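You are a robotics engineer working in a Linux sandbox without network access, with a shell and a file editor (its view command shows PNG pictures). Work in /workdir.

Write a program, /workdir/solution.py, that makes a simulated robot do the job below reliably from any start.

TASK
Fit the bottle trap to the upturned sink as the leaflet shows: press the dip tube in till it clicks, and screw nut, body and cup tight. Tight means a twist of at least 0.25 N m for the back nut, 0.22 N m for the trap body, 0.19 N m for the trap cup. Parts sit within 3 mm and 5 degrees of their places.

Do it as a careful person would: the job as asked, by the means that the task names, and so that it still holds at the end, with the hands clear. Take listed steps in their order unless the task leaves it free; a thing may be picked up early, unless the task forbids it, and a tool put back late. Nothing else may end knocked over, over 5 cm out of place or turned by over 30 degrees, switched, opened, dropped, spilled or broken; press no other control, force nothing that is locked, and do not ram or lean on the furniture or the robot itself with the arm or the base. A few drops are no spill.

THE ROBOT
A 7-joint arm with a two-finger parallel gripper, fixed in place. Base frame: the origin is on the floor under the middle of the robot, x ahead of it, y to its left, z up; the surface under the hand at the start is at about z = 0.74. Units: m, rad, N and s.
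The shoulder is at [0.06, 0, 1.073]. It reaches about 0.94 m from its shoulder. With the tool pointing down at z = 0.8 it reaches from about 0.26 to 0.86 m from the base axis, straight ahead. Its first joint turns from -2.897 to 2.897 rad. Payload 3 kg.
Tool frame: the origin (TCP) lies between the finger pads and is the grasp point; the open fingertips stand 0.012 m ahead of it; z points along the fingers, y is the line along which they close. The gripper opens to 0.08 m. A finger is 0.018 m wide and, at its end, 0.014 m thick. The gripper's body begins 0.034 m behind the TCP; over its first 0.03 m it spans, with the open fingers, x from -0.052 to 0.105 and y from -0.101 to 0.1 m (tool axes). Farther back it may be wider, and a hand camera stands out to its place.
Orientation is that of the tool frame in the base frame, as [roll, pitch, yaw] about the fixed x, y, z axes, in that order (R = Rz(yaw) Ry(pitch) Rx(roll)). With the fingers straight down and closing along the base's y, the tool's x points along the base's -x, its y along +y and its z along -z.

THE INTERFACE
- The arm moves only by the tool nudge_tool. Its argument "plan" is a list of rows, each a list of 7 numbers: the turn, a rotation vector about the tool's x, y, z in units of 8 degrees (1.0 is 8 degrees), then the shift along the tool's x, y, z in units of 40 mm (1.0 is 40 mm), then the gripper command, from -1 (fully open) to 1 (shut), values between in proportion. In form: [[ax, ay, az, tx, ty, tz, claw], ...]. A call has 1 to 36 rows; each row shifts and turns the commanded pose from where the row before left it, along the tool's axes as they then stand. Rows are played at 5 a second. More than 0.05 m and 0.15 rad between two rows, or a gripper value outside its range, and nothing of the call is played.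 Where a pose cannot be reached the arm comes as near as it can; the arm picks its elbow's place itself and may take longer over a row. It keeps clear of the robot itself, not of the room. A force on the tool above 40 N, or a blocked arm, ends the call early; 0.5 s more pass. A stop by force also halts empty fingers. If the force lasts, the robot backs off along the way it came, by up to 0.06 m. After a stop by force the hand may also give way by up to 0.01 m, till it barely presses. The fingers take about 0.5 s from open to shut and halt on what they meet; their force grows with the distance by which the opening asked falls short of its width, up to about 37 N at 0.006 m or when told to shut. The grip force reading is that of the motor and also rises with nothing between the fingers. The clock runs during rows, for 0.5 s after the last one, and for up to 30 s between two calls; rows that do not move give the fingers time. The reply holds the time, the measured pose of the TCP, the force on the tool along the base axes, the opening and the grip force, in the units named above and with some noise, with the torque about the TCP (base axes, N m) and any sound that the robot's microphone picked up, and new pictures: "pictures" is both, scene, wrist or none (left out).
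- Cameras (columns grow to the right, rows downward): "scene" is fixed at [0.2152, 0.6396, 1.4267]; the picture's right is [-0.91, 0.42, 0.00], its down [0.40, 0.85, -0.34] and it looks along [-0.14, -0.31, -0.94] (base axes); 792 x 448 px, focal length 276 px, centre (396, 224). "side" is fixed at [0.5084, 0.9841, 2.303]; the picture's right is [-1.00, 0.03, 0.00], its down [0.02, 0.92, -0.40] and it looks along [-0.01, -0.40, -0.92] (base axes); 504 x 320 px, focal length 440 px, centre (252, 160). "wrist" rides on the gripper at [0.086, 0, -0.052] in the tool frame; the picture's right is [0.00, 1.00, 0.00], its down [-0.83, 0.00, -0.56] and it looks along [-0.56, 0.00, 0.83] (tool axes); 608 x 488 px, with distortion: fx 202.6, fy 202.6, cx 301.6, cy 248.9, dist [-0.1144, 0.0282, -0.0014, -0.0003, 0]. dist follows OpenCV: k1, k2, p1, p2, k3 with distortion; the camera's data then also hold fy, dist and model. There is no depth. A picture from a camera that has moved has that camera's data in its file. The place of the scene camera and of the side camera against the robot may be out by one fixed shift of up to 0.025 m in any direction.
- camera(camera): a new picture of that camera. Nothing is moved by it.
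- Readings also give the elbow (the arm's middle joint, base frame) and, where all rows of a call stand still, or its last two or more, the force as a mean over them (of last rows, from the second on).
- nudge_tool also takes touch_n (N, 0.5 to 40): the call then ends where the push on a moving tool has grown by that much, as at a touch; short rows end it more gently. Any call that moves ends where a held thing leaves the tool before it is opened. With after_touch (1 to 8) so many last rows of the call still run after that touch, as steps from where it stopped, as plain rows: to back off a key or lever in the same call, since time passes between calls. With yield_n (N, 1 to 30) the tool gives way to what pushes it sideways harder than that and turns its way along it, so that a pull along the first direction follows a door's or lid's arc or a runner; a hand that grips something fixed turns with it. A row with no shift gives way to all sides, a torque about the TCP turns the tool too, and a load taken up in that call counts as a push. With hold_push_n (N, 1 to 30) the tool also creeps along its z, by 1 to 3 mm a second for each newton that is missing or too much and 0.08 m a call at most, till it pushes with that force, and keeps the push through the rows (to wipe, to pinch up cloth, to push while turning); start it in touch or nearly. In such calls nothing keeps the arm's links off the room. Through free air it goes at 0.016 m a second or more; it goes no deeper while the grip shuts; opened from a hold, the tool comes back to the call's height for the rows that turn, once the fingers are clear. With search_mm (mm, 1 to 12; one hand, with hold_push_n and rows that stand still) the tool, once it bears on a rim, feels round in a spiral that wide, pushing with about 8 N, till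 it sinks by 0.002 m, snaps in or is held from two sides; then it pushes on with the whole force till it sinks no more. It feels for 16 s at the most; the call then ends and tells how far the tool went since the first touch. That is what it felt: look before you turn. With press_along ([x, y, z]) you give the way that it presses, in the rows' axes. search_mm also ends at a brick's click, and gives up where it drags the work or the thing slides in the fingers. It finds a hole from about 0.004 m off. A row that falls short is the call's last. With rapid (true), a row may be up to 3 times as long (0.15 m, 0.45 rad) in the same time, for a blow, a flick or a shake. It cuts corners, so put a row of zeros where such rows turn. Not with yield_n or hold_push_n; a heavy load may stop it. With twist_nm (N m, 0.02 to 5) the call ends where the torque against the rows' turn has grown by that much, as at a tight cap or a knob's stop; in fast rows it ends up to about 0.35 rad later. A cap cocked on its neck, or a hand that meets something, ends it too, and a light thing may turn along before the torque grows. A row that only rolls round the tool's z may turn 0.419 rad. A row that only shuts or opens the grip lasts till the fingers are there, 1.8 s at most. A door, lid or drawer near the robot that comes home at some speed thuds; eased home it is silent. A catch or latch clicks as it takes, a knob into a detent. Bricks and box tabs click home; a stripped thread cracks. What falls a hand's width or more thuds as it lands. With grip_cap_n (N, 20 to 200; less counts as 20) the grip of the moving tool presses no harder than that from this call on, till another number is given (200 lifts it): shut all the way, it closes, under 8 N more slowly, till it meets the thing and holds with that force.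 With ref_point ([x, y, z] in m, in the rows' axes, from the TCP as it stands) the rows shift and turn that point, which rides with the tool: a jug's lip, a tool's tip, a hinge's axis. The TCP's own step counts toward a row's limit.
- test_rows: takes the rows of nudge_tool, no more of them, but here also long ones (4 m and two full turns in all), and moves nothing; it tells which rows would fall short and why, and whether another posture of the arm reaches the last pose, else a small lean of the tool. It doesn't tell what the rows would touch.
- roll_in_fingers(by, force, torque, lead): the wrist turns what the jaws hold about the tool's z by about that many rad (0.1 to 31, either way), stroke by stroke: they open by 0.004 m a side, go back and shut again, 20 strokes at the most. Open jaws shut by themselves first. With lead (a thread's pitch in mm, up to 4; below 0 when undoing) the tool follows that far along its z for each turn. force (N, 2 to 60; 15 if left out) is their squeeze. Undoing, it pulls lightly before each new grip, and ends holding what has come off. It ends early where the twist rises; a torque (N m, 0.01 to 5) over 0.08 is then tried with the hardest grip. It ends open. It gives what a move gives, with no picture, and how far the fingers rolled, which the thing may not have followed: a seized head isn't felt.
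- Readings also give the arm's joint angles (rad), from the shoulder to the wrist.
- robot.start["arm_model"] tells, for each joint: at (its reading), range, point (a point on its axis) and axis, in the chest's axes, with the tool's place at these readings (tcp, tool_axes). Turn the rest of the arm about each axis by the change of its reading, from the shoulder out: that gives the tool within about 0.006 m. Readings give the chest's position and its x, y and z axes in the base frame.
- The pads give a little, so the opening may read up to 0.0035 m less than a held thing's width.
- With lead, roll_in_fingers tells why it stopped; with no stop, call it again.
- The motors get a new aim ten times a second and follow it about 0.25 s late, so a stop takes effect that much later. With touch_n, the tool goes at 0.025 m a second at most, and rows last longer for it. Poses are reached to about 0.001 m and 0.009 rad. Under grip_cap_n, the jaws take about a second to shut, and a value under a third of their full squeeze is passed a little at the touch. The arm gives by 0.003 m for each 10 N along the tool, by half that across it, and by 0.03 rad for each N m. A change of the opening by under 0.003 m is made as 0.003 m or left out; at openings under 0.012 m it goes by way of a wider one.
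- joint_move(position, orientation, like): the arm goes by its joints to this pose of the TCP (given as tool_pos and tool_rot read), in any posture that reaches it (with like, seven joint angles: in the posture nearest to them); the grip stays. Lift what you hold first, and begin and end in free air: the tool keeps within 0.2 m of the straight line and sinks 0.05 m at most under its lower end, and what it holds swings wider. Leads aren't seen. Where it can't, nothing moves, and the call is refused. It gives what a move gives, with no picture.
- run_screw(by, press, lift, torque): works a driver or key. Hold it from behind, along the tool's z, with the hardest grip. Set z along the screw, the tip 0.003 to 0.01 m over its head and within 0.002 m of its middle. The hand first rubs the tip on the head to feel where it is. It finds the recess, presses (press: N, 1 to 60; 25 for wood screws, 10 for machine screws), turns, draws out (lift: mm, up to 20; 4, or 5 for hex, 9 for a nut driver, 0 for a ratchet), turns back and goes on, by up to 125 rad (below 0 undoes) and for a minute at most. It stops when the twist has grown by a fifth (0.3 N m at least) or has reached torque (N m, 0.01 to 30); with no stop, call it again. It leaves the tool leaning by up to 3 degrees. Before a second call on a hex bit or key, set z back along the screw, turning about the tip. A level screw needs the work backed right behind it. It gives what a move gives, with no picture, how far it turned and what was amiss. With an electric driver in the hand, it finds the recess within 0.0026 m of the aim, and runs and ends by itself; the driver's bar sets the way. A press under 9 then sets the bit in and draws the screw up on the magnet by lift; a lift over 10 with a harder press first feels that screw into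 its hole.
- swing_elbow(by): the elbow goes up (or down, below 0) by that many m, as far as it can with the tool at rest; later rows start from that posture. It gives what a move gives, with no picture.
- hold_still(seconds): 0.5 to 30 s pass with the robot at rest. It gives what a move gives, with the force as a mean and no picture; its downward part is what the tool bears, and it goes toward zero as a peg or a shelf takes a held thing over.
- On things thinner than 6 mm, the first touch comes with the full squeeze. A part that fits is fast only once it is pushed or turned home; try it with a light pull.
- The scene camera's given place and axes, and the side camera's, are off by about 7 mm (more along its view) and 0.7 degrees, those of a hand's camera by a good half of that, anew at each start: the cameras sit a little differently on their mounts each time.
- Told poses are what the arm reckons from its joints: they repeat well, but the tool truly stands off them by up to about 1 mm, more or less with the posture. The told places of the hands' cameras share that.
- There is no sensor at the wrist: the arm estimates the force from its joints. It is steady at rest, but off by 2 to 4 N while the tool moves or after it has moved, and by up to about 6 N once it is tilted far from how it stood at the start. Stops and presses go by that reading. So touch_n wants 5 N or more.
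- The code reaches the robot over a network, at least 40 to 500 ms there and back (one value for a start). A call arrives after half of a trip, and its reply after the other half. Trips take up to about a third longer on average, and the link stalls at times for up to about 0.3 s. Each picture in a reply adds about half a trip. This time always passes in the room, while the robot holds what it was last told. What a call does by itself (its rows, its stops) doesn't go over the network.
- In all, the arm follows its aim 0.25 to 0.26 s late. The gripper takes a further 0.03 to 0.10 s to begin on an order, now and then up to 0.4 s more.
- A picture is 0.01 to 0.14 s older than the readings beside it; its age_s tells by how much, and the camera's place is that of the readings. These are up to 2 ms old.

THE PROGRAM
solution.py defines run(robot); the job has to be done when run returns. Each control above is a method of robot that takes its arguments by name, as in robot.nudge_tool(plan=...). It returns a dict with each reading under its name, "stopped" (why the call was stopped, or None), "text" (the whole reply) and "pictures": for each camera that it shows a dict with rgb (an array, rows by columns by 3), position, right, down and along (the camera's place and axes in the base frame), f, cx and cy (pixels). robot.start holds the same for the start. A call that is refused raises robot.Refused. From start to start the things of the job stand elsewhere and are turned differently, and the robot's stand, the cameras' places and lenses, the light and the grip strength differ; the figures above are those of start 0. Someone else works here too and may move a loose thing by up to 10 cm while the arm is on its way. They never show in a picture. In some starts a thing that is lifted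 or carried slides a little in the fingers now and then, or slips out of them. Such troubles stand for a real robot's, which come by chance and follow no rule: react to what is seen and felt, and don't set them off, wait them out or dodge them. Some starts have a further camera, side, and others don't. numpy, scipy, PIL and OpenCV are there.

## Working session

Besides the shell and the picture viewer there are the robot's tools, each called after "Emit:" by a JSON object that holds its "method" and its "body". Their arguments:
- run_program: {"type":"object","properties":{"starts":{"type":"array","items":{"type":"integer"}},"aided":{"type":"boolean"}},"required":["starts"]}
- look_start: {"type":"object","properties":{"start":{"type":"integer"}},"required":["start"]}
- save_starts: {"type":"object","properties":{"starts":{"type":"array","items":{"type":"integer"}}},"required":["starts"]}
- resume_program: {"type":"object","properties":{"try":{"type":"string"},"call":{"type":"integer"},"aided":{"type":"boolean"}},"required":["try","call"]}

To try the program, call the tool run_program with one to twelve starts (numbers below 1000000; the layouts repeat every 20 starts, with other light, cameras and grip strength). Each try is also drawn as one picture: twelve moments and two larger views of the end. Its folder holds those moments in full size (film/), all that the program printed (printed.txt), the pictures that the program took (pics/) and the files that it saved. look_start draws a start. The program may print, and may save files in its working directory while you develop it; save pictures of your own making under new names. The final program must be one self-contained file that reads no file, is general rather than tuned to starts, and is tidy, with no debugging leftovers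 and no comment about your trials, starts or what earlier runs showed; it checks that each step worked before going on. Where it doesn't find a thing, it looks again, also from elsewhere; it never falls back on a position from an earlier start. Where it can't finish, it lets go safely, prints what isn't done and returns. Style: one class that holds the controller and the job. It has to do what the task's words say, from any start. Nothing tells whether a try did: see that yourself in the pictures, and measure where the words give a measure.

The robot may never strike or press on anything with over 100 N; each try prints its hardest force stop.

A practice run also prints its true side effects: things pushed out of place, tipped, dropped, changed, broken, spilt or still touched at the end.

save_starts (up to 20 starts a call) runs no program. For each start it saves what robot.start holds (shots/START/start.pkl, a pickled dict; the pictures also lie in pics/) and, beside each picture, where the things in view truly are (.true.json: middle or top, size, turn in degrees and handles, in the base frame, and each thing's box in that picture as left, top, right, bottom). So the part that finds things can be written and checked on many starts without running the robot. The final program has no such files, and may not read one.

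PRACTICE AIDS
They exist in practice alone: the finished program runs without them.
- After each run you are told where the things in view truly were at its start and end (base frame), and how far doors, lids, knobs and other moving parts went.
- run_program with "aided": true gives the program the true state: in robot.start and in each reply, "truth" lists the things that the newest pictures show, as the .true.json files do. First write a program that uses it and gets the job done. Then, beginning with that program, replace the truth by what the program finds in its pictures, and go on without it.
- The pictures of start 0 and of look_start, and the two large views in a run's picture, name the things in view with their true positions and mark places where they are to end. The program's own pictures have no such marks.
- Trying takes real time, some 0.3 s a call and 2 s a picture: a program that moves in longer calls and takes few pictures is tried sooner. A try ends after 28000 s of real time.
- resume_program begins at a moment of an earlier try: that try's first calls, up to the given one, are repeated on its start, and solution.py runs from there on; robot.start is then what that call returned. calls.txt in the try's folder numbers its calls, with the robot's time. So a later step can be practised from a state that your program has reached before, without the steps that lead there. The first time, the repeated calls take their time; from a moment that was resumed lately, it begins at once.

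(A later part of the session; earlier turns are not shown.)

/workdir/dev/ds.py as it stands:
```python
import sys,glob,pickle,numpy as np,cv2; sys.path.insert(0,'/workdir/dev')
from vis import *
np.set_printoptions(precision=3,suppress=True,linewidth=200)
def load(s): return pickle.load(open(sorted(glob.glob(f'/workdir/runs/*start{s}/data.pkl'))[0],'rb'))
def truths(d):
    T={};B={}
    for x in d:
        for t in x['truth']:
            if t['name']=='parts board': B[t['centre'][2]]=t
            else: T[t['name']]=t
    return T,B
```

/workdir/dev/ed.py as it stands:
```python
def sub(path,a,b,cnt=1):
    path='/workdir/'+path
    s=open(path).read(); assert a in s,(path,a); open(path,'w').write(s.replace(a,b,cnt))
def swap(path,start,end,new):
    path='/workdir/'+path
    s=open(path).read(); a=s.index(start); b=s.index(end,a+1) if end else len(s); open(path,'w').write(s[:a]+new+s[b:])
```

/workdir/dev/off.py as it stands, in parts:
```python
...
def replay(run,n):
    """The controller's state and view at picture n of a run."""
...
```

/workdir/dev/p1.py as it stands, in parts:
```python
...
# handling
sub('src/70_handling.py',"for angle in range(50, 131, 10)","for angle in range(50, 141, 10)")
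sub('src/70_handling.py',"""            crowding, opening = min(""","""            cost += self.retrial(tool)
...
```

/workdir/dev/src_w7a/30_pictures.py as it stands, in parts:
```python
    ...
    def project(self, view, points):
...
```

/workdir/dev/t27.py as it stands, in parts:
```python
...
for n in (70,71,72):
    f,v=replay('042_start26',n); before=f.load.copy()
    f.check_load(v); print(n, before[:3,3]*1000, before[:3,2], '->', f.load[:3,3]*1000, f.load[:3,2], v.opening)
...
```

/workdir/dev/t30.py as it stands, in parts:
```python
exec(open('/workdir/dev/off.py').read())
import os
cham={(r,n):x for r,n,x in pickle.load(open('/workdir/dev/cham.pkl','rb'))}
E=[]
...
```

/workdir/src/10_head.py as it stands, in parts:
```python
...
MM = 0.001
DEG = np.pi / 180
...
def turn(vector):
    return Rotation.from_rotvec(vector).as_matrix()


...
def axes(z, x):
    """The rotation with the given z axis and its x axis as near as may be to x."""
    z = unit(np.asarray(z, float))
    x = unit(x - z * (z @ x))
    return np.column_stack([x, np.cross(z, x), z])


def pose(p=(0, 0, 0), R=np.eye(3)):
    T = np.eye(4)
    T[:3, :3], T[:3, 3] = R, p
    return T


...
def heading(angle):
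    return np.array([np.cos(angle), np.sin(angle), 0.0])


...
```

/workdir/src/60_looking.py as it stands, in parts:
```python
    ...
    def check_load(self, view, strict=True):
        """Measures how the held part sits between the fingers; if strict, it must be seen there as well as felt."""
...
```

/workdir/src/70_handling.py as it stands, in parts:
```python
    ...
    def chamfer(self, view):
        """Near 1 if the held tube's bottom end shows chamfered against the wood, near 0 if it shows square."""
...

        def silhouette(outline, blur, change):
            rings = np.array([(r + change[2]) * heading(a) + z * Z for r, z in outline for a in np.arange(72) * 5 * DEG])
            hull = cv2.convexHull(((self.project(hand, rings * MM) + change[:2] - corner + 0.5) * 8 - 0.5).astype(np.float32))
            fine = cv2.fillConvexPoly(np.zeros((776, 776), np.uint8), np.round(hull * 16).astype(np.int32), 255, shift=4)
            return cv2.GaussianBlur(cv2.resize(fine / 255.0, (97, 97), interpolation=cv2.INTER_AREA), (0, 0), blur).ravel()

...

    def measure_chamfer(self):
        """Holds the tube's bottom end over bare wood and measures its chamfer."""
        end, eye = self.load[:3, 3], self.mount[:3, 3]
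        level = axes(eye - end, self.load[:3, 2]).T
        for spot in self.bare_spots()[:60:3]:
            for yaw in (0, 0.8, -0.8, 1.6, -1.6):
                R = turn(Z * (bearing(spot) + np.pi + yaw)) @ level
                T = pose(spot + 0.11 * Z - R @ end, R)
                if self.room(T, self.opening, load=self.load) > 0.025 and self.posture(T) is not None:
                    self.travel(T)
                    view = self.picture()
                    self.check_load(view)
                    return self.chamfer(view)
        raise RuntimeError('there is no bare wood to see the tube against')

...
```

```bash
cd /workdir; python - <<'E'
import sys; sys.path.insert(0,'dev')
from ed import *
swap('src/70_handling.py', "        def silhouette(outline, blur, change):", "    def measure_chamfer(self):", '''        def silhouette(cut, blur, change):
            rings = np.array([(r + change[2]) * heading(angle) + z * Z
                              for r, z in ((12.6 - cut, 0), (12.6, 2), (12.6, 50)) for angle in np.arange(72) * 5 * DEG])
            fine = (self.project(hand, rings * MM) + change[:2] - corner + 0.5) * 8 - 0.5
            hull = cv2.convexHull(np.round(fine * 16).astype(np.int32))
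            mask = cv2.fillConvexPoly(np.zeros((776, 776), np.uint8), hull, 255, shift=4) / 255.0
            return cv2.GaussianBlur(cv2.resize(mask, (97, 97), interpolation=cv2.INTER_AREA), (0, 0), blur).ravel()

        def misfit(cut, blur):
            change = np.zeros(3)
            for _ in range(5):
                shape = silhouette(cut, blur, change)
                slopes = [silhouette(cut, blur, change + step) - silhouette(cut, blur, change - step)
                          for step in np.eye(3) / 2]
                rows = np.column_stack([shape, *slopes, np.ones_like(u), u, v, shape * u, shape * v])[rim]
                weights = np.linalg.lstsq(rows, patch[rim], rcond=None)[0]
                change += np.clip(weights[1:4] / weights[0], -1.5, 1.5)
            return patch[rim] - rows @ weights

        rim = np.abs(silhouette(0.5, 4, np.zeros(3)) - 0.5) < 0.44
        _, square, chamfered = min(((blur, misfit(0, blur), misfit(1, blur)) for blur in (0.7, 1.0, 1.4, 2.0, 2.8)),
                                   key=lambda item: np.var(item[1:]))
        return square @ (square - chamfered) / np.sum((square - chamfered) ** 2)

''')
sub('src/70_handling.py', '''        _, square, chamfered = min(((blur, misfit(0, blur), misfit(1, blur)) for blur in (0.7, 1.0, 1.4, 2.0, 2.8)),
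                                   key=lambda item: np.var(item[1:]))
''', '''        square, chamfered = min(([misfit(0, blur), misfit(1, blur)] for blur in (0.7, 1.0, 1.4, 2.0, 2.8)), key=np.var)
''')
E
cat > dev/t29.py <<'E'
exec(open('/workdir/dev/off.py').read())
for run,n,right in pickle.load(open('/workdir/dev/cham.pkl','rb')):
    f,v=replay(run,n)
    if (run,n)==('042_start26',71): f.load=pose([0.0779,0,0.0492],axes([-0.891,0,-0.454],f.load[:3,0]))
    f.check_load(v,strict=False); L=f.load.copy(); s=''
    for dx,d in ((0,0),(-0.7,0),(0.7,0),(0,-2),(0,2)):
        f.load=pose(L[:3,3]+dx*MM*X,turn(Y*d*DEG)@L[:3,:3])
        s+=f' | {f.chamfer(v):5.2f}'
    print(run,n,int(right),'slant %.1f'%(np.arccos(-L[2,2])/DEG),s,flush=True)
E
time python dev/t29.py
```

```text
037_start13 67 1 slant 59.0  |  0.62 |  0.68 |  0.55 |  0.26 |  0.99
037_start13 73 0 slant 62.2  | -0.27 | -0.21 | -0.31 | -0.56 |  0.09
038_start1 19 1 slant 73.0  |  1.58 |  1.57 |  1.39 |  1.10 |  1.97
038_start1 26 0 slant 63.0  |  0.17 |  0.22 |  0.07 | -0.14 |  0.50
038_start2 27 0 slant 63.0  |  0.24 |  0.30 |  0.18 | -0.08 |  0.58
038_start3 23 0 slant 63.0  |  0.30 |  0.37 |  0.24 | -0.00 |  0.65
038_start3 30 1 slant 63.0  |  1.00 |  1.05 |  0.96 |  0.70 |  1.32
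038_start5 19 1 slant 73.0  |  1.24 |  1.31 |  1.16 |  0.90 |  1.63
038_start5 26 0 slant 63.0  |  0.19 |  0.25 |  0.12 | -0.14 |  0.52
038_start7 19 0 slant 63.0  |  0.40 |  0.47 |  0.34 |  0.07 |  0.75
038_start7 26 1 slant 63.0  |  1.39 |  1.42 |  1.34 |  1.06 |  1.68
038_start8 19 0 slant 67.9  |  0.86 |  0.92 |  0.78 |  0.55 |  1.19
038_start8 26 1 slant 63.0  |  1.27 |  1.34 |  1.21 |  0.93 |  1.59
038_start9 19 0 slant 73.0  |  0.37 |  0.44 |  0.29 |  0.04 |  0.72
038_start9 26 1 slant 63.0  |  1.51 |  1.65 |  1.49 |  1.20 |  2.06
039_start13 67 1 slant 63.0  |  1.05 |  1.15 |  0.97 |  0.74 |  1.39
040_start2 72 0 slant 63.0  |  0.10 |  0.17 |  0.04 | -0.20 |  0.47
040_start2 83 1 slant 63.0  |  1.12 |  1.19 |  1.03 |  0.80 |  1.41
040_start4 75 0 slant 63.0  |  0.06 |  0.13 | -0.02 | -0.27 |  0.40
040_start4 83 1 slant 73.0  |  1.34 |  1.41 |  1.24 |  0.98 |  1.64
041_start0 74 1 slant 63.0  |  1.37 |  1.37 |  1.29 |  1.03 |  1.68
041_start2 79 0 slant 63.0  |  0.14 |  0.20 |  0.10 | -0.14 |  0.50
042_start21 68 0 slant 63.0  | -0.02 |  0.04 | -0.07 | -0.29 |  0.30
042_start23 70 1 slant 63.0  |  1.16 |  1.18 |  1.11 |  0.86 |  1.48
042_start25 75 0 slant 63.0  |  0.13 |  0.19 |  0.06 | -0.19 |  0.47
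042_start26 71 0 slant 63.0  |  0.67 |  0.75 |  0.62 |  0.37 |  1.02
042_start26 101 1 slant 63.0  |  0.95 |  1.02 |  0.88 |  0.62 |  1.24
real	1m19.172s
user	2m30.672s
sys	0m0.199s
```

```bash
cd /workdir; ls; wc -l src/*.py; cat src/10_head.py src/20_init.py
```

```text
dev
pics
runs
shots
solution.py
src
start0
  294 src/10_head.py
   39 src/20_init.py
  159 src/30_pictures.py
  153 src/40_finding.py
  188 src/50_arm.py
  192 src/60_looking.py
  276 src/70_handling.py
  290 src/80_job.py
    4 src/90_run.py
 1595 total
"""Fits the bottle trap to the upturned sink, guided by the wrist camera and by touch."""
from functools import lru_cache
from types import SimpleNamespace

import cv2
import numpy as np
from scipy import ndimage
from scipy.spatial.transform import Rotation

MM = 0.001
DEG = np.pi / 180
X, Y, Z = np.eye(3)
TABLE = 0.74
BOARD = 0.752

# Turned parts: closed (radius, height) outlines in mm, the way up in which they are fitted.
OUTLINES = {
    'sink': [(0, 0), (130, 0), (130, 2.6), (115.9, 3), (107.8, 47), (103.7, 59.1), (97.8, 67), (90, 74.5), (75, 80), (45, 84),
             (37, 88), (21, 88), (21, 132.8), (19.8, 134), (16.1, 134), (16.1, 90), (0, 90)],
    'seal': [(23.2, 0), (27.6, 0), (29, 1.5), (29, 3.5), (27.6, 5), (23.2, 5), (21.8, 3.5), (21.8, 1.5)],
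    'washer': [(21.7, 0), (28, 0), (28, 3.5), (21.7, 3.5)],
    'nut': [(21.2, 0), (28, 0), (28, 2), (24, 2), (24, 14), (21.2, 14)],
    'gasket': [(11.5, 0), (15.5, 0), (16, 7.5), (20, 7.5), (20, 11), (11.5, 11)],
    'body': [(21.5, 0), (26.8, 0), (27.5, 1), (27.5, 20), (26.8, 21), (22.5, 21), (22.5, 26), (26.2, 32), (26.2, 79),
             (28.3, 79), (28.3, 82.5), (22.8, 82.5), (22.8, 95), (21.9, 96), (18.7, 96), (18.7, 45), (13.7, 45),
             (13.7, 26), (10, 26), (10, 17), (21.5, 17)],
    'tube': [(10.5, 0), (11.7, 0), (12.6, 2), (12.6, 98), (10.5, 98)],
    'cup': [(23, 0), (29, 0), (29, 21), (27.2, 21), (27.2, 43.5), (25.7, 48.5), (21, 51.5), (16, 53), (0, 53), (0, 50),
            (17, 50), (23, 45)],
}
HEXAGON = [(19, 2), (25.5, 2), (25.5, 14), (19, 14)]
OUTLET = [(13, 20), (16, 20), (16, 39), (20.5, 39), (20.5, 55), (16, 55), (16, 45), (13, 45)]
OUTLET_HEIGHT = 56 * MM
PARTS = ('seal', 'washer', 'nut', 'gasket', 'body', 'tube', 'cup')
RINGS = PARTS[:4]
BOARDS = ('ring board', 'peg board')

# How far a fit may shift and turn a thing that stands on a level.
SLIDING = (0.01, 0.01, 1e-5, 1e-5, 1e-5, 1e-5)
SWIVELLING = (0.01, 0.01, 1e-5, 1e-5, 1e-5, 0.1)

# The agreement with the pictures from which a thing counts as seen.
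SURE = {'sink': 0.45, 'seal': 0.5, 'washer': 0.5, 'nut': 0.45, 'gasket': 0.5, 'body': 0.3, 'tube': 0.28, 'cup': 0.35}

# Lightness, red and blue tint of each thing (log units), how much these vary, and the radius (mm) of its patch.
LOOKS = {
    'sink': ((-1.6, 0, 0), (0.5, 0.2, 0.2), 12),
    'seal': ((-0.9, 0, 0), (0.3, 0.1, 0.1), 24),
    'washer': ((-0.35, -0.24, 0.35), (0.4, 0.15, 0.18), 24),
    'nut': ((-0.3, 0.17, -0.5), (0.6, 0.12, 0.13), 24),
    'gasket': ((-0.5, 0.75, -0.07), (0.4, 0.25, 0.15), 16),
    'body': ((0.35, -0.01, -0.02), (0.2, 0.07, 0.07), 26),
    'tube': ((-0.2, -0.04, 0.04), (0.18, 0.05, 0.045), 13),
    'cup': ((0.35, -0.01, -0.02), (0.2, 0.07, 0.07), 22),
}

# Width at the grip, opening asked to hold it, and how low on the part the fingers may reach (mm, best first).
GRIPS = {
    'seal': (8.5, 0, (-2.5, 0.8)),
    'washer': (56, 50, (-3.5, -1.5, 0.8)),
    'nut': (51, 0, (6.5,)),
    'gasket': (40, 0, (4,)),
    'body': (45.6, 0, (85.5,)),
    'tube': (26, 0, (75,)),
    'cup': (54.6, 0, (25,)),
}

# Height of each part's bottom over the table (mm): where it meets a rim, where it has found its way, and at home.
HEIGHTS = {
    'seal': (134, 134, 88),
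    'washer': (134, 98, 93),
    'nut': (134, 106, 97),
    'gasket': (134, 132.5, 127),
    'body': (138, 130, 121),
    'tube': (217, 149, 147),
    'cup': (217, 212.5, 202.5),
}
SEAL_WALL = 24.5 * MM
LAID_ON = ('seal', 'gasket')
THREADED = ('nut', 'body', 'cup')
STROKE = 4 * np.pi / 3
APPROACH = 36 * MM
STILL = (np.zeros(3), np.zeros(3))

# Balls that hold the wrist (tool x and z from the flange, radius) and the forearm (aside, back, radius).
WRIST_BALLS = ((0, -0.02, 0.066), (0, -0.07, 0.066), (0, -0.13, 0.07), (0.055, -0.025, 0.04), (-0.055, -0.025, 0.04))
FOREARM_BALLS = ((0, 0, 0.07), (0.045, 0, 0.07), (0.09, 0, 0.075), (0.085, 0.07, 0.065), (0.075, 0.13, 0.062),
                 (0.04, 0.19, 0.075), (0, 0.25, 0.075))

# Height and width (mm) at which a lying part may be taken square to its axis.
ACROSS = {
    'nut': ((7, 51), (-1.5, 54)),
    'gasket': ((5.5, 40), (-4.5, 40)),
    'body': ((92.7, 45.6), (10.5, 55)),
    'tube': [(height, 26) for height in (49, 36, 62, 23, 75, 10, 88)],
    'cup': ((33, 54.6), (10.5, 58)),
}

# Slants (degrees from the part's axis) of the grasps by which a part is fitted, and of those that stand it up.
FITTING_SLANTS = {'body': (0,), 'cup': (0,), 'tube': (-63, -68, -58, -73, -53, -48)}
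RING_SLANTS = (0, 10, -10, 20, -20, 30, -30)
SKEWS = (0, 20, -20, 35, -35, 50, -50)
RIGHTING_SLANTS = (58, -58, 52, -52, 64, -64, 46, -46, 40, -40, 30, -30, 20, -20, 10, -10)


def unit(v):
    return v / np.maximum(np.linalg.norm(v, axis=-1, keepdims=True), 1e-12)


def turn(vector):
    return Rotation.from_rotvec(vector).as_matrix()


def turn_of(R):
    return Rotation.from_matrix(R).as_rotvec()


def axes(z, x):
    """The rotation with the given z axis and its x axis as near as may be to x."""
    z = unit(np.asarray(z, float))
    x = unit(x - z * (z @ x))
    return np.column_stack([x, np.cross(z, x), z])


def pose(p=(0, 0, 0), R=np.eye(3)):
    T = np.eye(4)
    T[:3, :3], T[:3, 3] = R, p
    return T


def shifted(T, by):
    return pose(T[:3, 3] + by, T[:3, :3])


def place(T, points):
    return points @ T[:3, :3].T + T[:3, 3]


def local(T, points):
    return (points - T[:3, 3]) @ T[:3, :3]


def heading(angle):
    return np.array([np.cos(angle), np.sin(angle), 0.0])


def bearing(v):
    return np.arctan2(v[1], v[0])


def tilt_of(T):
    return np.arccos(np.clip(T[2, 2], -1, 1))


def level_grid(half, step):
    line = np.arange(-half, half + step / 2, step)
    return np.stack(np.broadcast_arrays(line, line[:, None], 0), -1).reshape(-1, 3)


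def sample(image, uv):
    """Interpolated values of an image at an array of (column, row) places."""
    flat = uv.reshape(-1, 2).astype(np.float32)
    rows = np.resize(flat, (-(-len(flat) // 1000), 1000, 2))
    values = cv2.remap(image, rows, None, cv2.INTER_LINEAR)
    return values.reshape((-1,) + image.shape[2:])[:len(flat)].reshape(uv.shape[:-1] + image.shape[2:])


def lathe(outline, facets=48, frame=np.eye(4)):
    """A solid turned from an outline: its edges (point, tangent, two normals), skin points and distance function."""
    corners = np.array(outline, float) * MM
    sides = np.roll(corners, -1, 0) - corners
    normals = unit(sides[:, ::-1] * [1, -1])
    pitch = 2 * np.pi / facets
    cell = 0.25 * MM if corners.max() < 0.11 else 0.5 * MM
    pad = 10 * MM
    low, high = np.array([-pad, corners[:, 1].min() - pad]), corners.max(0) + pad
    inside = np.zeros(np.ceil((high - low) / cell).astype(int)[::-1] + 1, np.uint8)
    for mirror in (1, -1):
        cv2.fillPoly(inside, [np.round((corners * [mirror, 1] - low) / cell).astype(np.int32)], 1)
    table = (ndimage.distance_transform_edt(1 - inside) - ndimage.distance_transform_edt(inside) + inside) * cell

    def spin(rz, angle):
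        return np.stack(np.broadcast_arrays(rz[0] * np.cos(angle), rz[0] * np.sin(angle), rz[1]), -1)

    def distance(points):
        p = local(frame, points)
        r = np.hypot(p[..., 0], p[..., 1])
        if facets < 12:
            r = r * np.cos((np.arctan2(p[..., 1], p[..., 0]) + pitch / 2) % pitch - pitch / 2)
        rc, zc = np.minimum(r, high[0]), np.clip(p[..., 2], low[1], high[1])
        beyond = np.hypot(r - rc, p[..., 2] - zc)
        near = table[((zc - low[1]) / cell + 0.5).astype(int), ((rc - low[0]) / cell + 0.5).astype(int)]
        return np.where(beyond > 0, np.hypot(r - rc + pad * (r > rc), np.abs(p[..., 2] - zc) + pad * (p[..., 2] != zc)),
                        near).clip(near)

    edges, skin = [], []
    seams = (np.arange(facets) + 0.5) * pitch
    for corner, side, normal, before in zip(corners, sides, normals, np.roll(normals, 1, 0)):
        if corner[0] > 0:
            count = 24 if corners[:, 0].max() < 0.015 else 48 if corner[0] < 0.1 else 144
            around = (np.arange(count) + 0.5) * 2 * np.pi / count
            facing = np.round(around / pitch) * pitch if facets < 12 else around
            edges.append(np.stack([spin((corner[0] / np.cos(around - facing), corner[1]), around),
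                                   spin((1, 0), facing + np.pi / 2), spin(before, facing), spin(normal, facing)], 1))
        count = int(np.ceil(np.linalg.norm(side) / (3.5 * MM)))
        for k in range(count):
            r, z = corner + side * (k + 0.5) / count
            if r > 0:
                points = spin((r / np.cos(pitch / 2), z), seams)
                skin.append(points)
                if abs(side[1]) > 1.9 * MM:
                    edges.append(np.stack([points, spin(unit(side), seams), spin(normal, seams - pitch / 2),
                                           spin(normal, seams + pitch / 2)], 1))
    edges = np.concatenate(edges) @ frame[:3, :3].T
    edges[:, 0] += frame[:3, 3]
    return SimpleNamespace(edges=edges, skin=place(frame, np.concatenate(skin)), distance=distance)


def block(low, high, frame=np.eye(4), spacing=8 * MM):
    """A box between two corners given in mm, described like a turned solid."""
    low, high = np.array(low) * MM, np.array(high) * MM
    centre, half = (low + high) / 2, (high - low) / 2

    def distance(points):
        q = np.abs(local(frame, points) - centre) - half
        return np.linalg.norm(np.maximum(q, 0), axis=-1) + np.minimum(q.max(-1), 0)

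    edges = []
    for i in range(3):
        t, u, v = np.roll(np.eye(3), -i, 0)
        count = int(np.ceil(2 * half[i] / spacing))
        edges += [[centre + half * (t * ((2 * k + 1) / count - 1) + a * u + b * v), t, a * u, b * v]
                  for a in (-1, 1) for b in (-1, 1) for k in range(count)]
    edges = np.array(edges) @ frame[:3, :3].T
    edges[:, 0] += frame[:3, 3]
    grid = np.stack(np.meshgrid(*[np.linspace(-1, 1, int(np.ceil(2 * h / spacing)) + 1) for h in half]), -1)
    skin = centre + half * grid[np.abs(grid).max(-1) == 1]
    return SimpleNamespace(edges=edges, skin=place(frame, skin), distance=distance)


def union(*solids):
    """Several solids as one shape, with the ball that holds it."""
    def distance(points):
        return np.min([solid.distance(points) for solid in solids], 0)

    edges = np.concatenate([solid.edges for solid in solids])
    skin = np.concatenate([solid.skin for solid in solids])
    centre = (skin.min(0) + skin.max(0)) / 2
    return SimpleNamespace(edges=edges[distance(edges[:, 0]) > -0.6 * MM], skin=skin[distance(skin) > -0.6 * MM],
                           distance=distance, centre=centre, radius=np.linalg.norm(skin - centre, axis=1).max())


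def squashed(shape, across):
    """A rubber part as the fingers make it: narrower along y."""
    scale = np.array([1, across, 1])
    edges = np.concatenate([shape.edges[:, :1] * scale, unit(shape.edges[:, 1:2] * scale),
                            unit(shape.edges[:, 2:] / scale)], 1)
    return SimpleNamespace(edges=edges, skin=shape.skin * scale, distance=lambda p: shape.distance(p / scale),
                           centre=shape.centre, radius=shape.radius)


def build_shapes():
    solids = {name: [lathe(outline)] for name, outline in OUTLINES.items()}
    solids['nut'].append(lathe(HEXAGON, facets=6))
    solids['body'].append(lathe(OUTLET, frame=pose(OUTLET_HEIGHT * Z, axes(X, Y))))
    board = block((-130, -145, 0), (130, 145, 12))
    solids['ring board'] = [board] + [block((x - 4, -20, 12), (x + 4, 50, 20)) for x in (-73, -37, 37, 73)]
    solids['peg board'] = [board, lathe([(0, 12), (9, 12), (9, 42), (0, 42)], frame=pose((-0.07, 0.11, 0)))]
    card = block((-210, 0, 0), (210, 2, 305), pose(-96 * MM * Y, turn(-30 * DEG * X)), 15 * MM)
    prop = block((-205, 40, 0), (205, 97, 180), spacing=20 * MM)
    prop.edges = prop.edges[:0]
    solids['leaflet'] = [card, prop]
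    return {name: union(*parts) for name, parts in solids.items()}


@lru_cache(maxsize=64)
def hand_skin(opening):
    """Points on the hand in the tool frame, and the room that each needs."""
    outline = np.array([(12, -18), (0, -10), (0, 12), (14, 12), (14, -2), (25, -18), (25, -34)])
    side = np.concatenate([np.linspace(a, b, int(np.linalg.norm(b - a) / 4) + 1, endpoint=False)
                           for a, b in zip(outline, outline[1:])]) * MM
    fingers = np.array([(x * MM, way * (opening / 2 + y), z)
                        for way in (-1, 1) for x in (-9, -4.5, 0, 4.5, 9) for y, z in side])
    return np.concatenate([fingers, PALM]), np.r_[np.zeros(len(fingers)), np.full(len(PALM), 3 * MM)]


PROBES = [radius * MM * heading(2 * np.pi * k / count)
          for radius, count in ((0, 1), (0.9, 6), (1.8, 10), (2.7, 12)) for k in range(count)]
TUBE_FLIP = pose(98 * MM * Z, turn(np.pi * Y))
PALM = np.concatenate([block(low, high, spacing=14 * MM).skin for low, high in (
    ((-23, -102, -54), (23, 102, -34)), ((-33, -104, -125), (33, 104, -54)), ((-53, -25, -100), (-33, 25, -44)),
    ((64, -23, -85), (106, 23, -34)), ((33, -12, -110), (64, 12, -60)))])



class TrapFitter:
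    """The controller (pictures, arm and hand) and the job."""

    def __init__(self, robot):
        self.robot = robot
        self.reading = robot.start
        self.sounds = ''
        self.aim = self.tool
        self.opening = self.reading['opening']
        self.shapes = build_shapes()
        self.things = {}
        self.stacked = []
        self.done = []
        self.held = None
        self.load = None
        self.span = None
        self.tried = []
        self.overview = []
        self.chamfers = [None, None]

        camera = robot.start['pictures']['wrist']
        eye = pose(camera['position'], axes(camera['along'], np.array(camera['right'])))
        self.told_mount = np.linalg.inv(self.tool) @ eye
        self.mount = self.told_mount.copy()

        arm, chest = robot.start['arm_model'], np.array(robot.start['chest position'])
        self.joint_zero = np.array(arm['at'])
        self.joint_low, self.joint_high = np.array(arm['range']).T
        self.joint_points, self.joint_axes = arm['point'] + chest, unit(np.array(arm['axis']))
        self.tool_zero = pose(arm['tcp'] + chest, Rotation.from_matrix(np.array(arm['tool_axes']).T).as_matrix())

    @property
    def tool(self):
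        return pose(self.reading['tool_pos'], Rotation.from_euler('xyz', self.reading['tool_rot']).as_matrix())

    @property
    def joints(self):
        return np.array(self.reading['joint angles'])
```

```bash
cd /workdir; cat src/70_handling.py
```

```text
    # ------------------------------------------------------------------ picking and putting down

    @staticmethod
    def grasp(yaw, slant, height):
        """A tool pose in a part's frame: closing along `yaw`, slanted from the part's axis, at a height on it."""
        return pose(height * Z, turn(heading(yaw) * slant) @ axes(-Z, heading(yaw + np.pi / 2)))

    def grasps(self, name, T, kind):
        """Grasps of a kind on a part at pose T, as (cost, grasp, width, skew), the cheapest first.

        'fitting' and 'righting' grasps take the part by its top end; 'across' is square to its axis.
        A skewed grasp turns the part about the vertical as the fingers close.
        """
        width, _, lows = GRIPS[name]
        level = bearing(np.cross(Z, T[2, :3]))
        yaws = np.arange(6) * np.pi / 3 if name == 'nut' else level + np.arange(90) * 4 * DEG
        if kind == 'across':
            spots = ACROSS.get(name, [(self.shapes[name].centre[2] / MM, width)])
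            choices = [(0.25 * i + abs(angle - 90) / 40 + abs(skew) / 12, slant, height, across, skew)
                       for i, (height, across) in enumerate(spots) for angle in range(50, 141, 10)
                       for slant in (angle, -angle) for skew in (SKEWS if name == 'tube' else (0,))]
        else:
            slants = FITTING_SLANTS.get(name, RING_SLANTS) if kind == 'fitting' else RIGHTING_SLANTS
            choices = [(i + min(abs(abs(slant) - abs(slants[0])) / 12, 2.5), slant,
                        low + 12 * np.cos(slant * DEG) + 9 * abs(np.sin(slant * DEG)), width, 0)
                       for i, low in enumerate(lows) for slant in slants]
        found = []
        for cost, slant, height, width, skew in choices:
            backs = (0,) if abs(slant) < 32 else (3, 6, 8.5) if name == 'tube' else (0, 3, 6)
            for yaw in yaws:
                G = self.grasp(yaw, slant * DEG, height * MM) @ pose(SEAL_WALL * Y * (name == 'seal'))
                rise = T[2, :3] @ G[:3, :3]
                if rise[2] < -np.cos(52 * DEG) and self.within_reach(self.swivelled(T, G, skew * DEG) @ G):
                    askew = 3 * abs(rise[1]) * (len(backs) > 1)
                    found += [(cost + 0.012 * back ** 2 + askew, G @ pose(-back * MM * Z), width * MM, skew * DEG)
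                              for back in backs]
        return sorted(found, key=lambda item: item[0])

    @staticmethod
    def swivelled(T, G, angle):
        """A part's pose T, turned about the vertical through a grasp on it."""
        R, pivot = turn(Z * angle), place(T, G[2, 3] * Z)
        return pose(pivot - R @ pivot, R) @ T

    def crowding(self, name, T, width, opening):
        """A cost for how close the hand comes to things on its way into a grasp; infinite if it would touch."""
        cost = 0
        for back, gape, ignore in ((0, opening, ()), (0, width, (name,)),
                                   (12 * MM, opening, ()), (24 * MM, opening, ()), (APPROACH, opening, ())):
            points, need = hand_skin(round(gape, 4))
            gaps = self.gap(place(T, points - back * Z), self.others(self.held, *ignore), 0.012) - need
            if gaps.min() < -0.4 * MM:
                return np.inf
            cost += (np.maximum(1 - gaps / (6 * MM), 0) ** 2).sum() / 12
        return cost

    def retrial(self, T):
        """A cost for a tool pose that is like ones tried before."""
        return sum(np.linalg.norm((T - old)[:3, 3]) < 15 * MM and np.trace(T[:3, :3].T @ old[:3, :3]) > 2.9
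                   for old in self.tried) * 1.5

    def plan_grasp(self, name, kind):
        """The best grasp of a kind on a part where it is, or None."""
        T, best, least = self.things[name], None, np.inf
        for cost, G, width, skew in self.grasps(name, T, kind):
            if cost > least - 0.15:
                break
            turned = self.swivelled(T, G, skew)
            tool, span = turned @ G, width / np.cos(skew) + 18 * MM * abs(np.tan(skew))
            cost += self.retrial(tool)
            crowding, opening = min((self.crowding(name, tool, width, opening), opening)
                                    for opening in np.minimum([span + 16 * MM, span + 9 * MM], 0.08))
            if cost + crowding > least - 0.15 or crowding == np.inf:
                continue
            if skew and self.gap(place(turned, self.shapes[name].skin), self.others(name), 0).min() < -2.5 * MM:
                continue
            posture = self.posture(tool)
            if posture is not None and self.posture(tool @ pose(-APPROACH * Z)) is not None:
                total = cost + crowding + self.strain(posture)
                if total < least:
                    best, least = SimpleNamespace(cost=total, grasp=G, width=width, opening=opening, skew=skew), total
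        return best

    def pick(self, name, plan):
        """Takes a part by a planned grasp, lifts it clear and sees that it is in the hand."""
        G = plan.grasp
        self.tried.append(self.swivelled(self.things[name], G, plan.skew) @ G)
        self.grip(plan.opening)
        self.travel(self.tried[-1] @ pose(-APPROACH * Z))
        views, hiders = [self.picture()], self.others(name, *BOARDS)
        T = self.fit(name, self.things[name], views, (1.5 * MM, 1.5 * MM, 0.1 * MM, 0.002, 0.002, 0.005), hiders)
        if (self.merit(name, T, views, 0.15) < 0.8 * SURE[name]
                or np.linalg.norm((T - self.things[name])[:3, 3]) > 5 * MM):
            raise RuntimeError(f'the {name} is not where it was')
        self.things[name], T = T, self.swivelled(T, G, plan.skew)
        goal = T @ G
        if self.move(goal @ pose(-4 * MM * Z), 3 * MM, touch_n=8) or self.move(goal, MM, touch_n=8):
            if local(self.tool, goal[:3, 3])[2] > 2 * MM:
                self.withdraw()
                raise RuntimeError(f'the fingers met something beside the {name}')
            self.withdraw(0.8 * MM)
        self.grip(GRIPS[name][1] * MM)
        least = (0.25 if name == 'gasket' else 1) * plan.width - 5 * MM
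        if not least < self.reading['opening'] < plan.width + 5 * MM + 0.01 * abs(plan.skew):
            self.grip(plan.opening)
            self.withdraw()
            raise RuntimeError(f'the fingers missed the {name}')
        if name == 'gasket':
            spin = pose(R=turn(Z * (bearing(G[:3, 1]) - np.pi / 2)))
            T, G = T @ spin, spin.T @ G
        self.held, self.load, self.span = name, np.linalg.inv(G), plan.width
        self.load[[0, 2], 3] = (np.linalg.inv(self.tool) @ T)[[0, 2], 3]
        self.rise(max(TABLE + (HEIGHTS[name][0] + 20) * MM - T[2, 3], 0.02) if self.near_axis(name) else 0.04, 8 * MM)
        self.check_load(self.picture())

    def release(self):
        self.things[self.held] = self.tool @ self.load
        self.held = self.load = None
        self.grip(self.span + 11 * MM)

    def free_spots(self):
        """Places on the boards, the roomy and near ones first."""
        spots = np.concatenate([place(self.things[board], level_grid(75 * MM, 25 * MM) + (BOARD - TABLE) * Z)
                                for board in BOARDS])
        room = np.minimum(self.gap(spots + 0.02 * Z, self.others(self.held, *BOARDS), floor=-1), 0.11)
        cost = (-room + 0.4 * np.maximum(np.abs(np.linalg.norm(spots[:, :2], axis=1) - 0.58) - 0.08, 0)
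                + 0.08 * np.linalg.norm(spots - self.tool[:3, 3], axis=1))
        return spots[np.argsort(cost)]

    def rest_turn(self):
        """How the held part is turned to be put down: standing if it can be, else lying, or for a ring, toppling upright."""
        name, hand = self.held, self.load[:3, :3].T
        slant = np.arccos(np.clip(-hand[2, 2], -1, 1))
        tilt = max(slant - 60 * DEG, 0) if name in RINGS else np.pi / 2 * (name == 'tube' or slant > 72 * DEG)
        side = unit(np.cross(Z, X if name == 'body' else hand[:, 1]))
        side *= np.copysign(1, -side @ hand[:, 2])
        return axes(np.cos(tilt) * Z + np.sin(tilt) * side, np.cos(tilt) * side - np.sin(tilt) * Z).T

    def plan_rest(self):
        """The tool pose that sets the held part on a free spot, and how far over it the hand must let go."""
        name, unload, R = self.held, np.linalg.inv(self.load), self.rest_turn()
        long = name != 'cup' and abs(R[2, 2]) < 0.1
        hand = R @ unload[:3, :3]
        ahead = X if long else hand[:, 2] if abs(hand[2, 2]) < 0.95 else -hand[:, 0]
        for drop in (0, 0.012, 0.025, 0.04, 0.055):
            if self.gap(place(shifted(self.resting(name, R, 2 * X), (drop + 4 * MM) * Z) @ unload, PALM), ()).min() < 0:
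                continue
            for spot in self.free_spots()[:30]:
                options = []
                for yaw in np.arange(-5, 7) * np.pi / 6:
                    T = shifted(self.resting(name, turn(Z * (bearing(spot) + yaw - bearing(ahead))) @ R, spot), drop * Z)
                    if self.gap(place(T, self.shapes[name].skin[::3]) + 6 * MM * Z, self.others(name), 0.01).min() < 5 * MM:
                        continue
                    crowding = self.crowding(name, shifted(T, 4 * MM * Z) @ unload, self.span, self.span + 0.014)
                    posture = self.posture(T @ unload) if crowding < 3 else None
                    if posture is not None:
                        cost = crowding + self.strain(posture) + self.retrial(T @ unload) + (0.8 if long else 0.1) * abs(yaw)
                        options.append((cost, T @ unload))
                if options:
                    return min(options, key=lambda item: item[0])[1], drop
        raise RuntimeError(f'there is no room to put the {name} down')

    def put_down(self):
        """Sets the held part on a free spot and draws the hand back."""
        goal, drop = self.plan_rest()
        part = goal @ self.load
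        self.tried.append(goal)
        self.travel(shifted(goal, 0.03 * Z))
        self.check_load(self.picture(), strict=False)
        goal = part @ np.linalg.inv(self.load)
        self.move(shifted(goal, 0.025 * Z))
        if not self.move(shifted(goal, 5 * MM * Z), 3 * MM, touch_n=7) and not drop:
            self.rise(-9 * MM, MM, touch_n=6)
        self.rise(MM)
        self.tried.pop()
        name = self.held
        self.release()
        if drop:
            self.things[name] = self.resting(name, self.things[name][:3, :3], self.centre(name))
        self.withdraw()

    def bare_spots(self):
        """Places where the overview shows nothing but wood, the near ones first."""
        cells, tint, seen = self.chart(self.overview, self.things['sink'][:3, 3], 0.66, TABLE)
        wood = ndimage.binary_closing(seen & (tint[..., 1] - tint[..., 2] > 0.2), iterations=2)
        room = ndimage.distance_transform_edt(wood)[::8, ::8] * 3 * MM
        cells = cells[::8, ::8]
        cost = 0.15 * np.linalg.norm(cells - self.tool[:3, 3], axis=-1) - np.minimum(room, 0.07)
        return cells[room > 0.035][np.argsort(cost[room > 0.035])]

    def chamfer(self, view):
        """Near 1 if the held tube's bottom end shows chamfered against the wood, near 0 if it shows square."""
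        hand = SimpleNamespace(**{**vars(view), 'tool': np.linalg.inv(self.load)})
        corner = np.round(self.project(hand, 3 * MM * Z)).astype(int) - 48
        patch = cv2.getRectSubPix(view.warmth, (97, 97), tuple(corner + 48.0)).ravel()
        v, u = np.mgrid[-48:49, -48:49].reshape(2, -1) / 48

        def silhouette(cut, blur, change):
            rings = np.array([(r + change[2]) * heading(angle) + z * Z
                              for r, z in ((12.6 - cut, 0), (12.6, 2), (12.6, 50)) for angle in np.arange(72) * 5 * DEG])
            fine = (self.project(hand, rings * MM) + change[:2] - corner + 0.5) * 8 - 0.5
            hull = cv2.convexHull(np.round(fine * 16).astype(np.int32))
            mask = cv2.fillConvexPoly(np.zeros((776, 776), np.uint8), hull, 255, shift=4) / 255.0
            return cv2.GaussianBlur(cv2.resize(mask, (97, 97), interpolation=cv2.INTER_AREA), (0, 0), blur).ravel()

        def misfit(cut, blur):
            change = np.zeros(3)
            for _ in range(5):
                shape = silhouette(cut, blur, change)
                slopes = [silhouette(cut, blur, change + step) - silhouette(cut, blur, change - step)
                          for step in np.eye(3) / 2]
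                rows = np.column_stack([shape, *slopes, np.ones_like(u), u, v, shape * u, shape * v])[rim]
                weights = np.linalg.lstsq(rows, patch[rim], rcond=None)[0]
                change += np.clip(weights[1:4] / weights[0], -1.5, 1.5)
            return patch[rim] - rows @ weights

        rim = np.abs(silhouette(0.5, 4, np.zeros(3)) - 0.5) < 0.44
        square, chamfered = min(([misfit(0, blur), misfit(1, blur)] for blur in (0.7, 1.0, 1.4, 2.0, 2.8)), key=np.var)
        return square @ (square - chamfered) / np.sum((square - chamfered) ** 2)

    def measure_chamfer(self):
        """Holds the tube's bottom end over bare wood and measures its chamfer."""
        end, eye = self.load[:3, 3], self.mount[:3, 3]
        level = axes(eye - end, self.load[:3, 2]).T
        for spot in self.bare_spots()[:60:3]:
            for yaw in (0, 0.8, -0.8, 1.6, -1.6):
                R = turn(Z * (bearing(spot) + np.pi + yaw)) @ level
                T = pose(spot + 0.11 * Z - R @ end, R)
                if self.room(T, self.opening, load=self.load) > 0.025 and self.posture(T) is not None:
                    self.travel(T)
                    view = self.picture()
                    self.check_load(view)
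                    return self.chamfer(view)
        raise RuntimeError('there is no bare wood to see the tube against')

    def flip_tube(self):
        """Takes the tube's other end for its bottom."""
        self.things['tube'] = self.things['tube'] @ TUBE_FLIP
        self.chamfers.reverse()
        if self.held:
            self.load = self.load @ TUBE_FLIP

    def tube_is_right(self):
        """Whether the held tube's free end is the chamfered one."""
        if self.chamfers[0] is None:
            if self.chamfers[1] is not None and self.chamfers[1] < 0.45:
                return True
            self.chamfers[0] = self.measure_chamfer()
        return self.chamfers[0] > (0.7 if self.chamfers[1] is None else self.chamfers[1])

    def fetch(self, name):
        """Ends with a part in the hand as it is to be fitted, standing it up or turning it round on the way."""
        for _ in range(5):
            if not (self.near_axis(name) and self.seen_on_stack(name)):
                self.locate(name)
            plan = self.plan_grasp(name, 'fitting')
            if name == 'tube' and self.chamfers == [None, None]:
                self.flip_tube()
                other = self.plan_grasp(name, 'fitting')
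                if other and (not plan or other.cost < plan.cost):
                    plan = other
                else:
                    self.flip_tube()
            if plan:
                self.pick(name, plan)
                if name != 'tube' or self.tube_is_right():
                    return
                self.flip_tube()
            else:
                plan = name != 'tube' and self.plan_grasp(name, 'righting') or self.plan_grasp(name, 'across')
                if not plan:
                    raise RuntimeError(f'the {name} cannot be grasped where it lies')
                self.pick(name, plan)
            self.put_down()
        raise RuntimeError(f'the {name} does not come to lie well')
```

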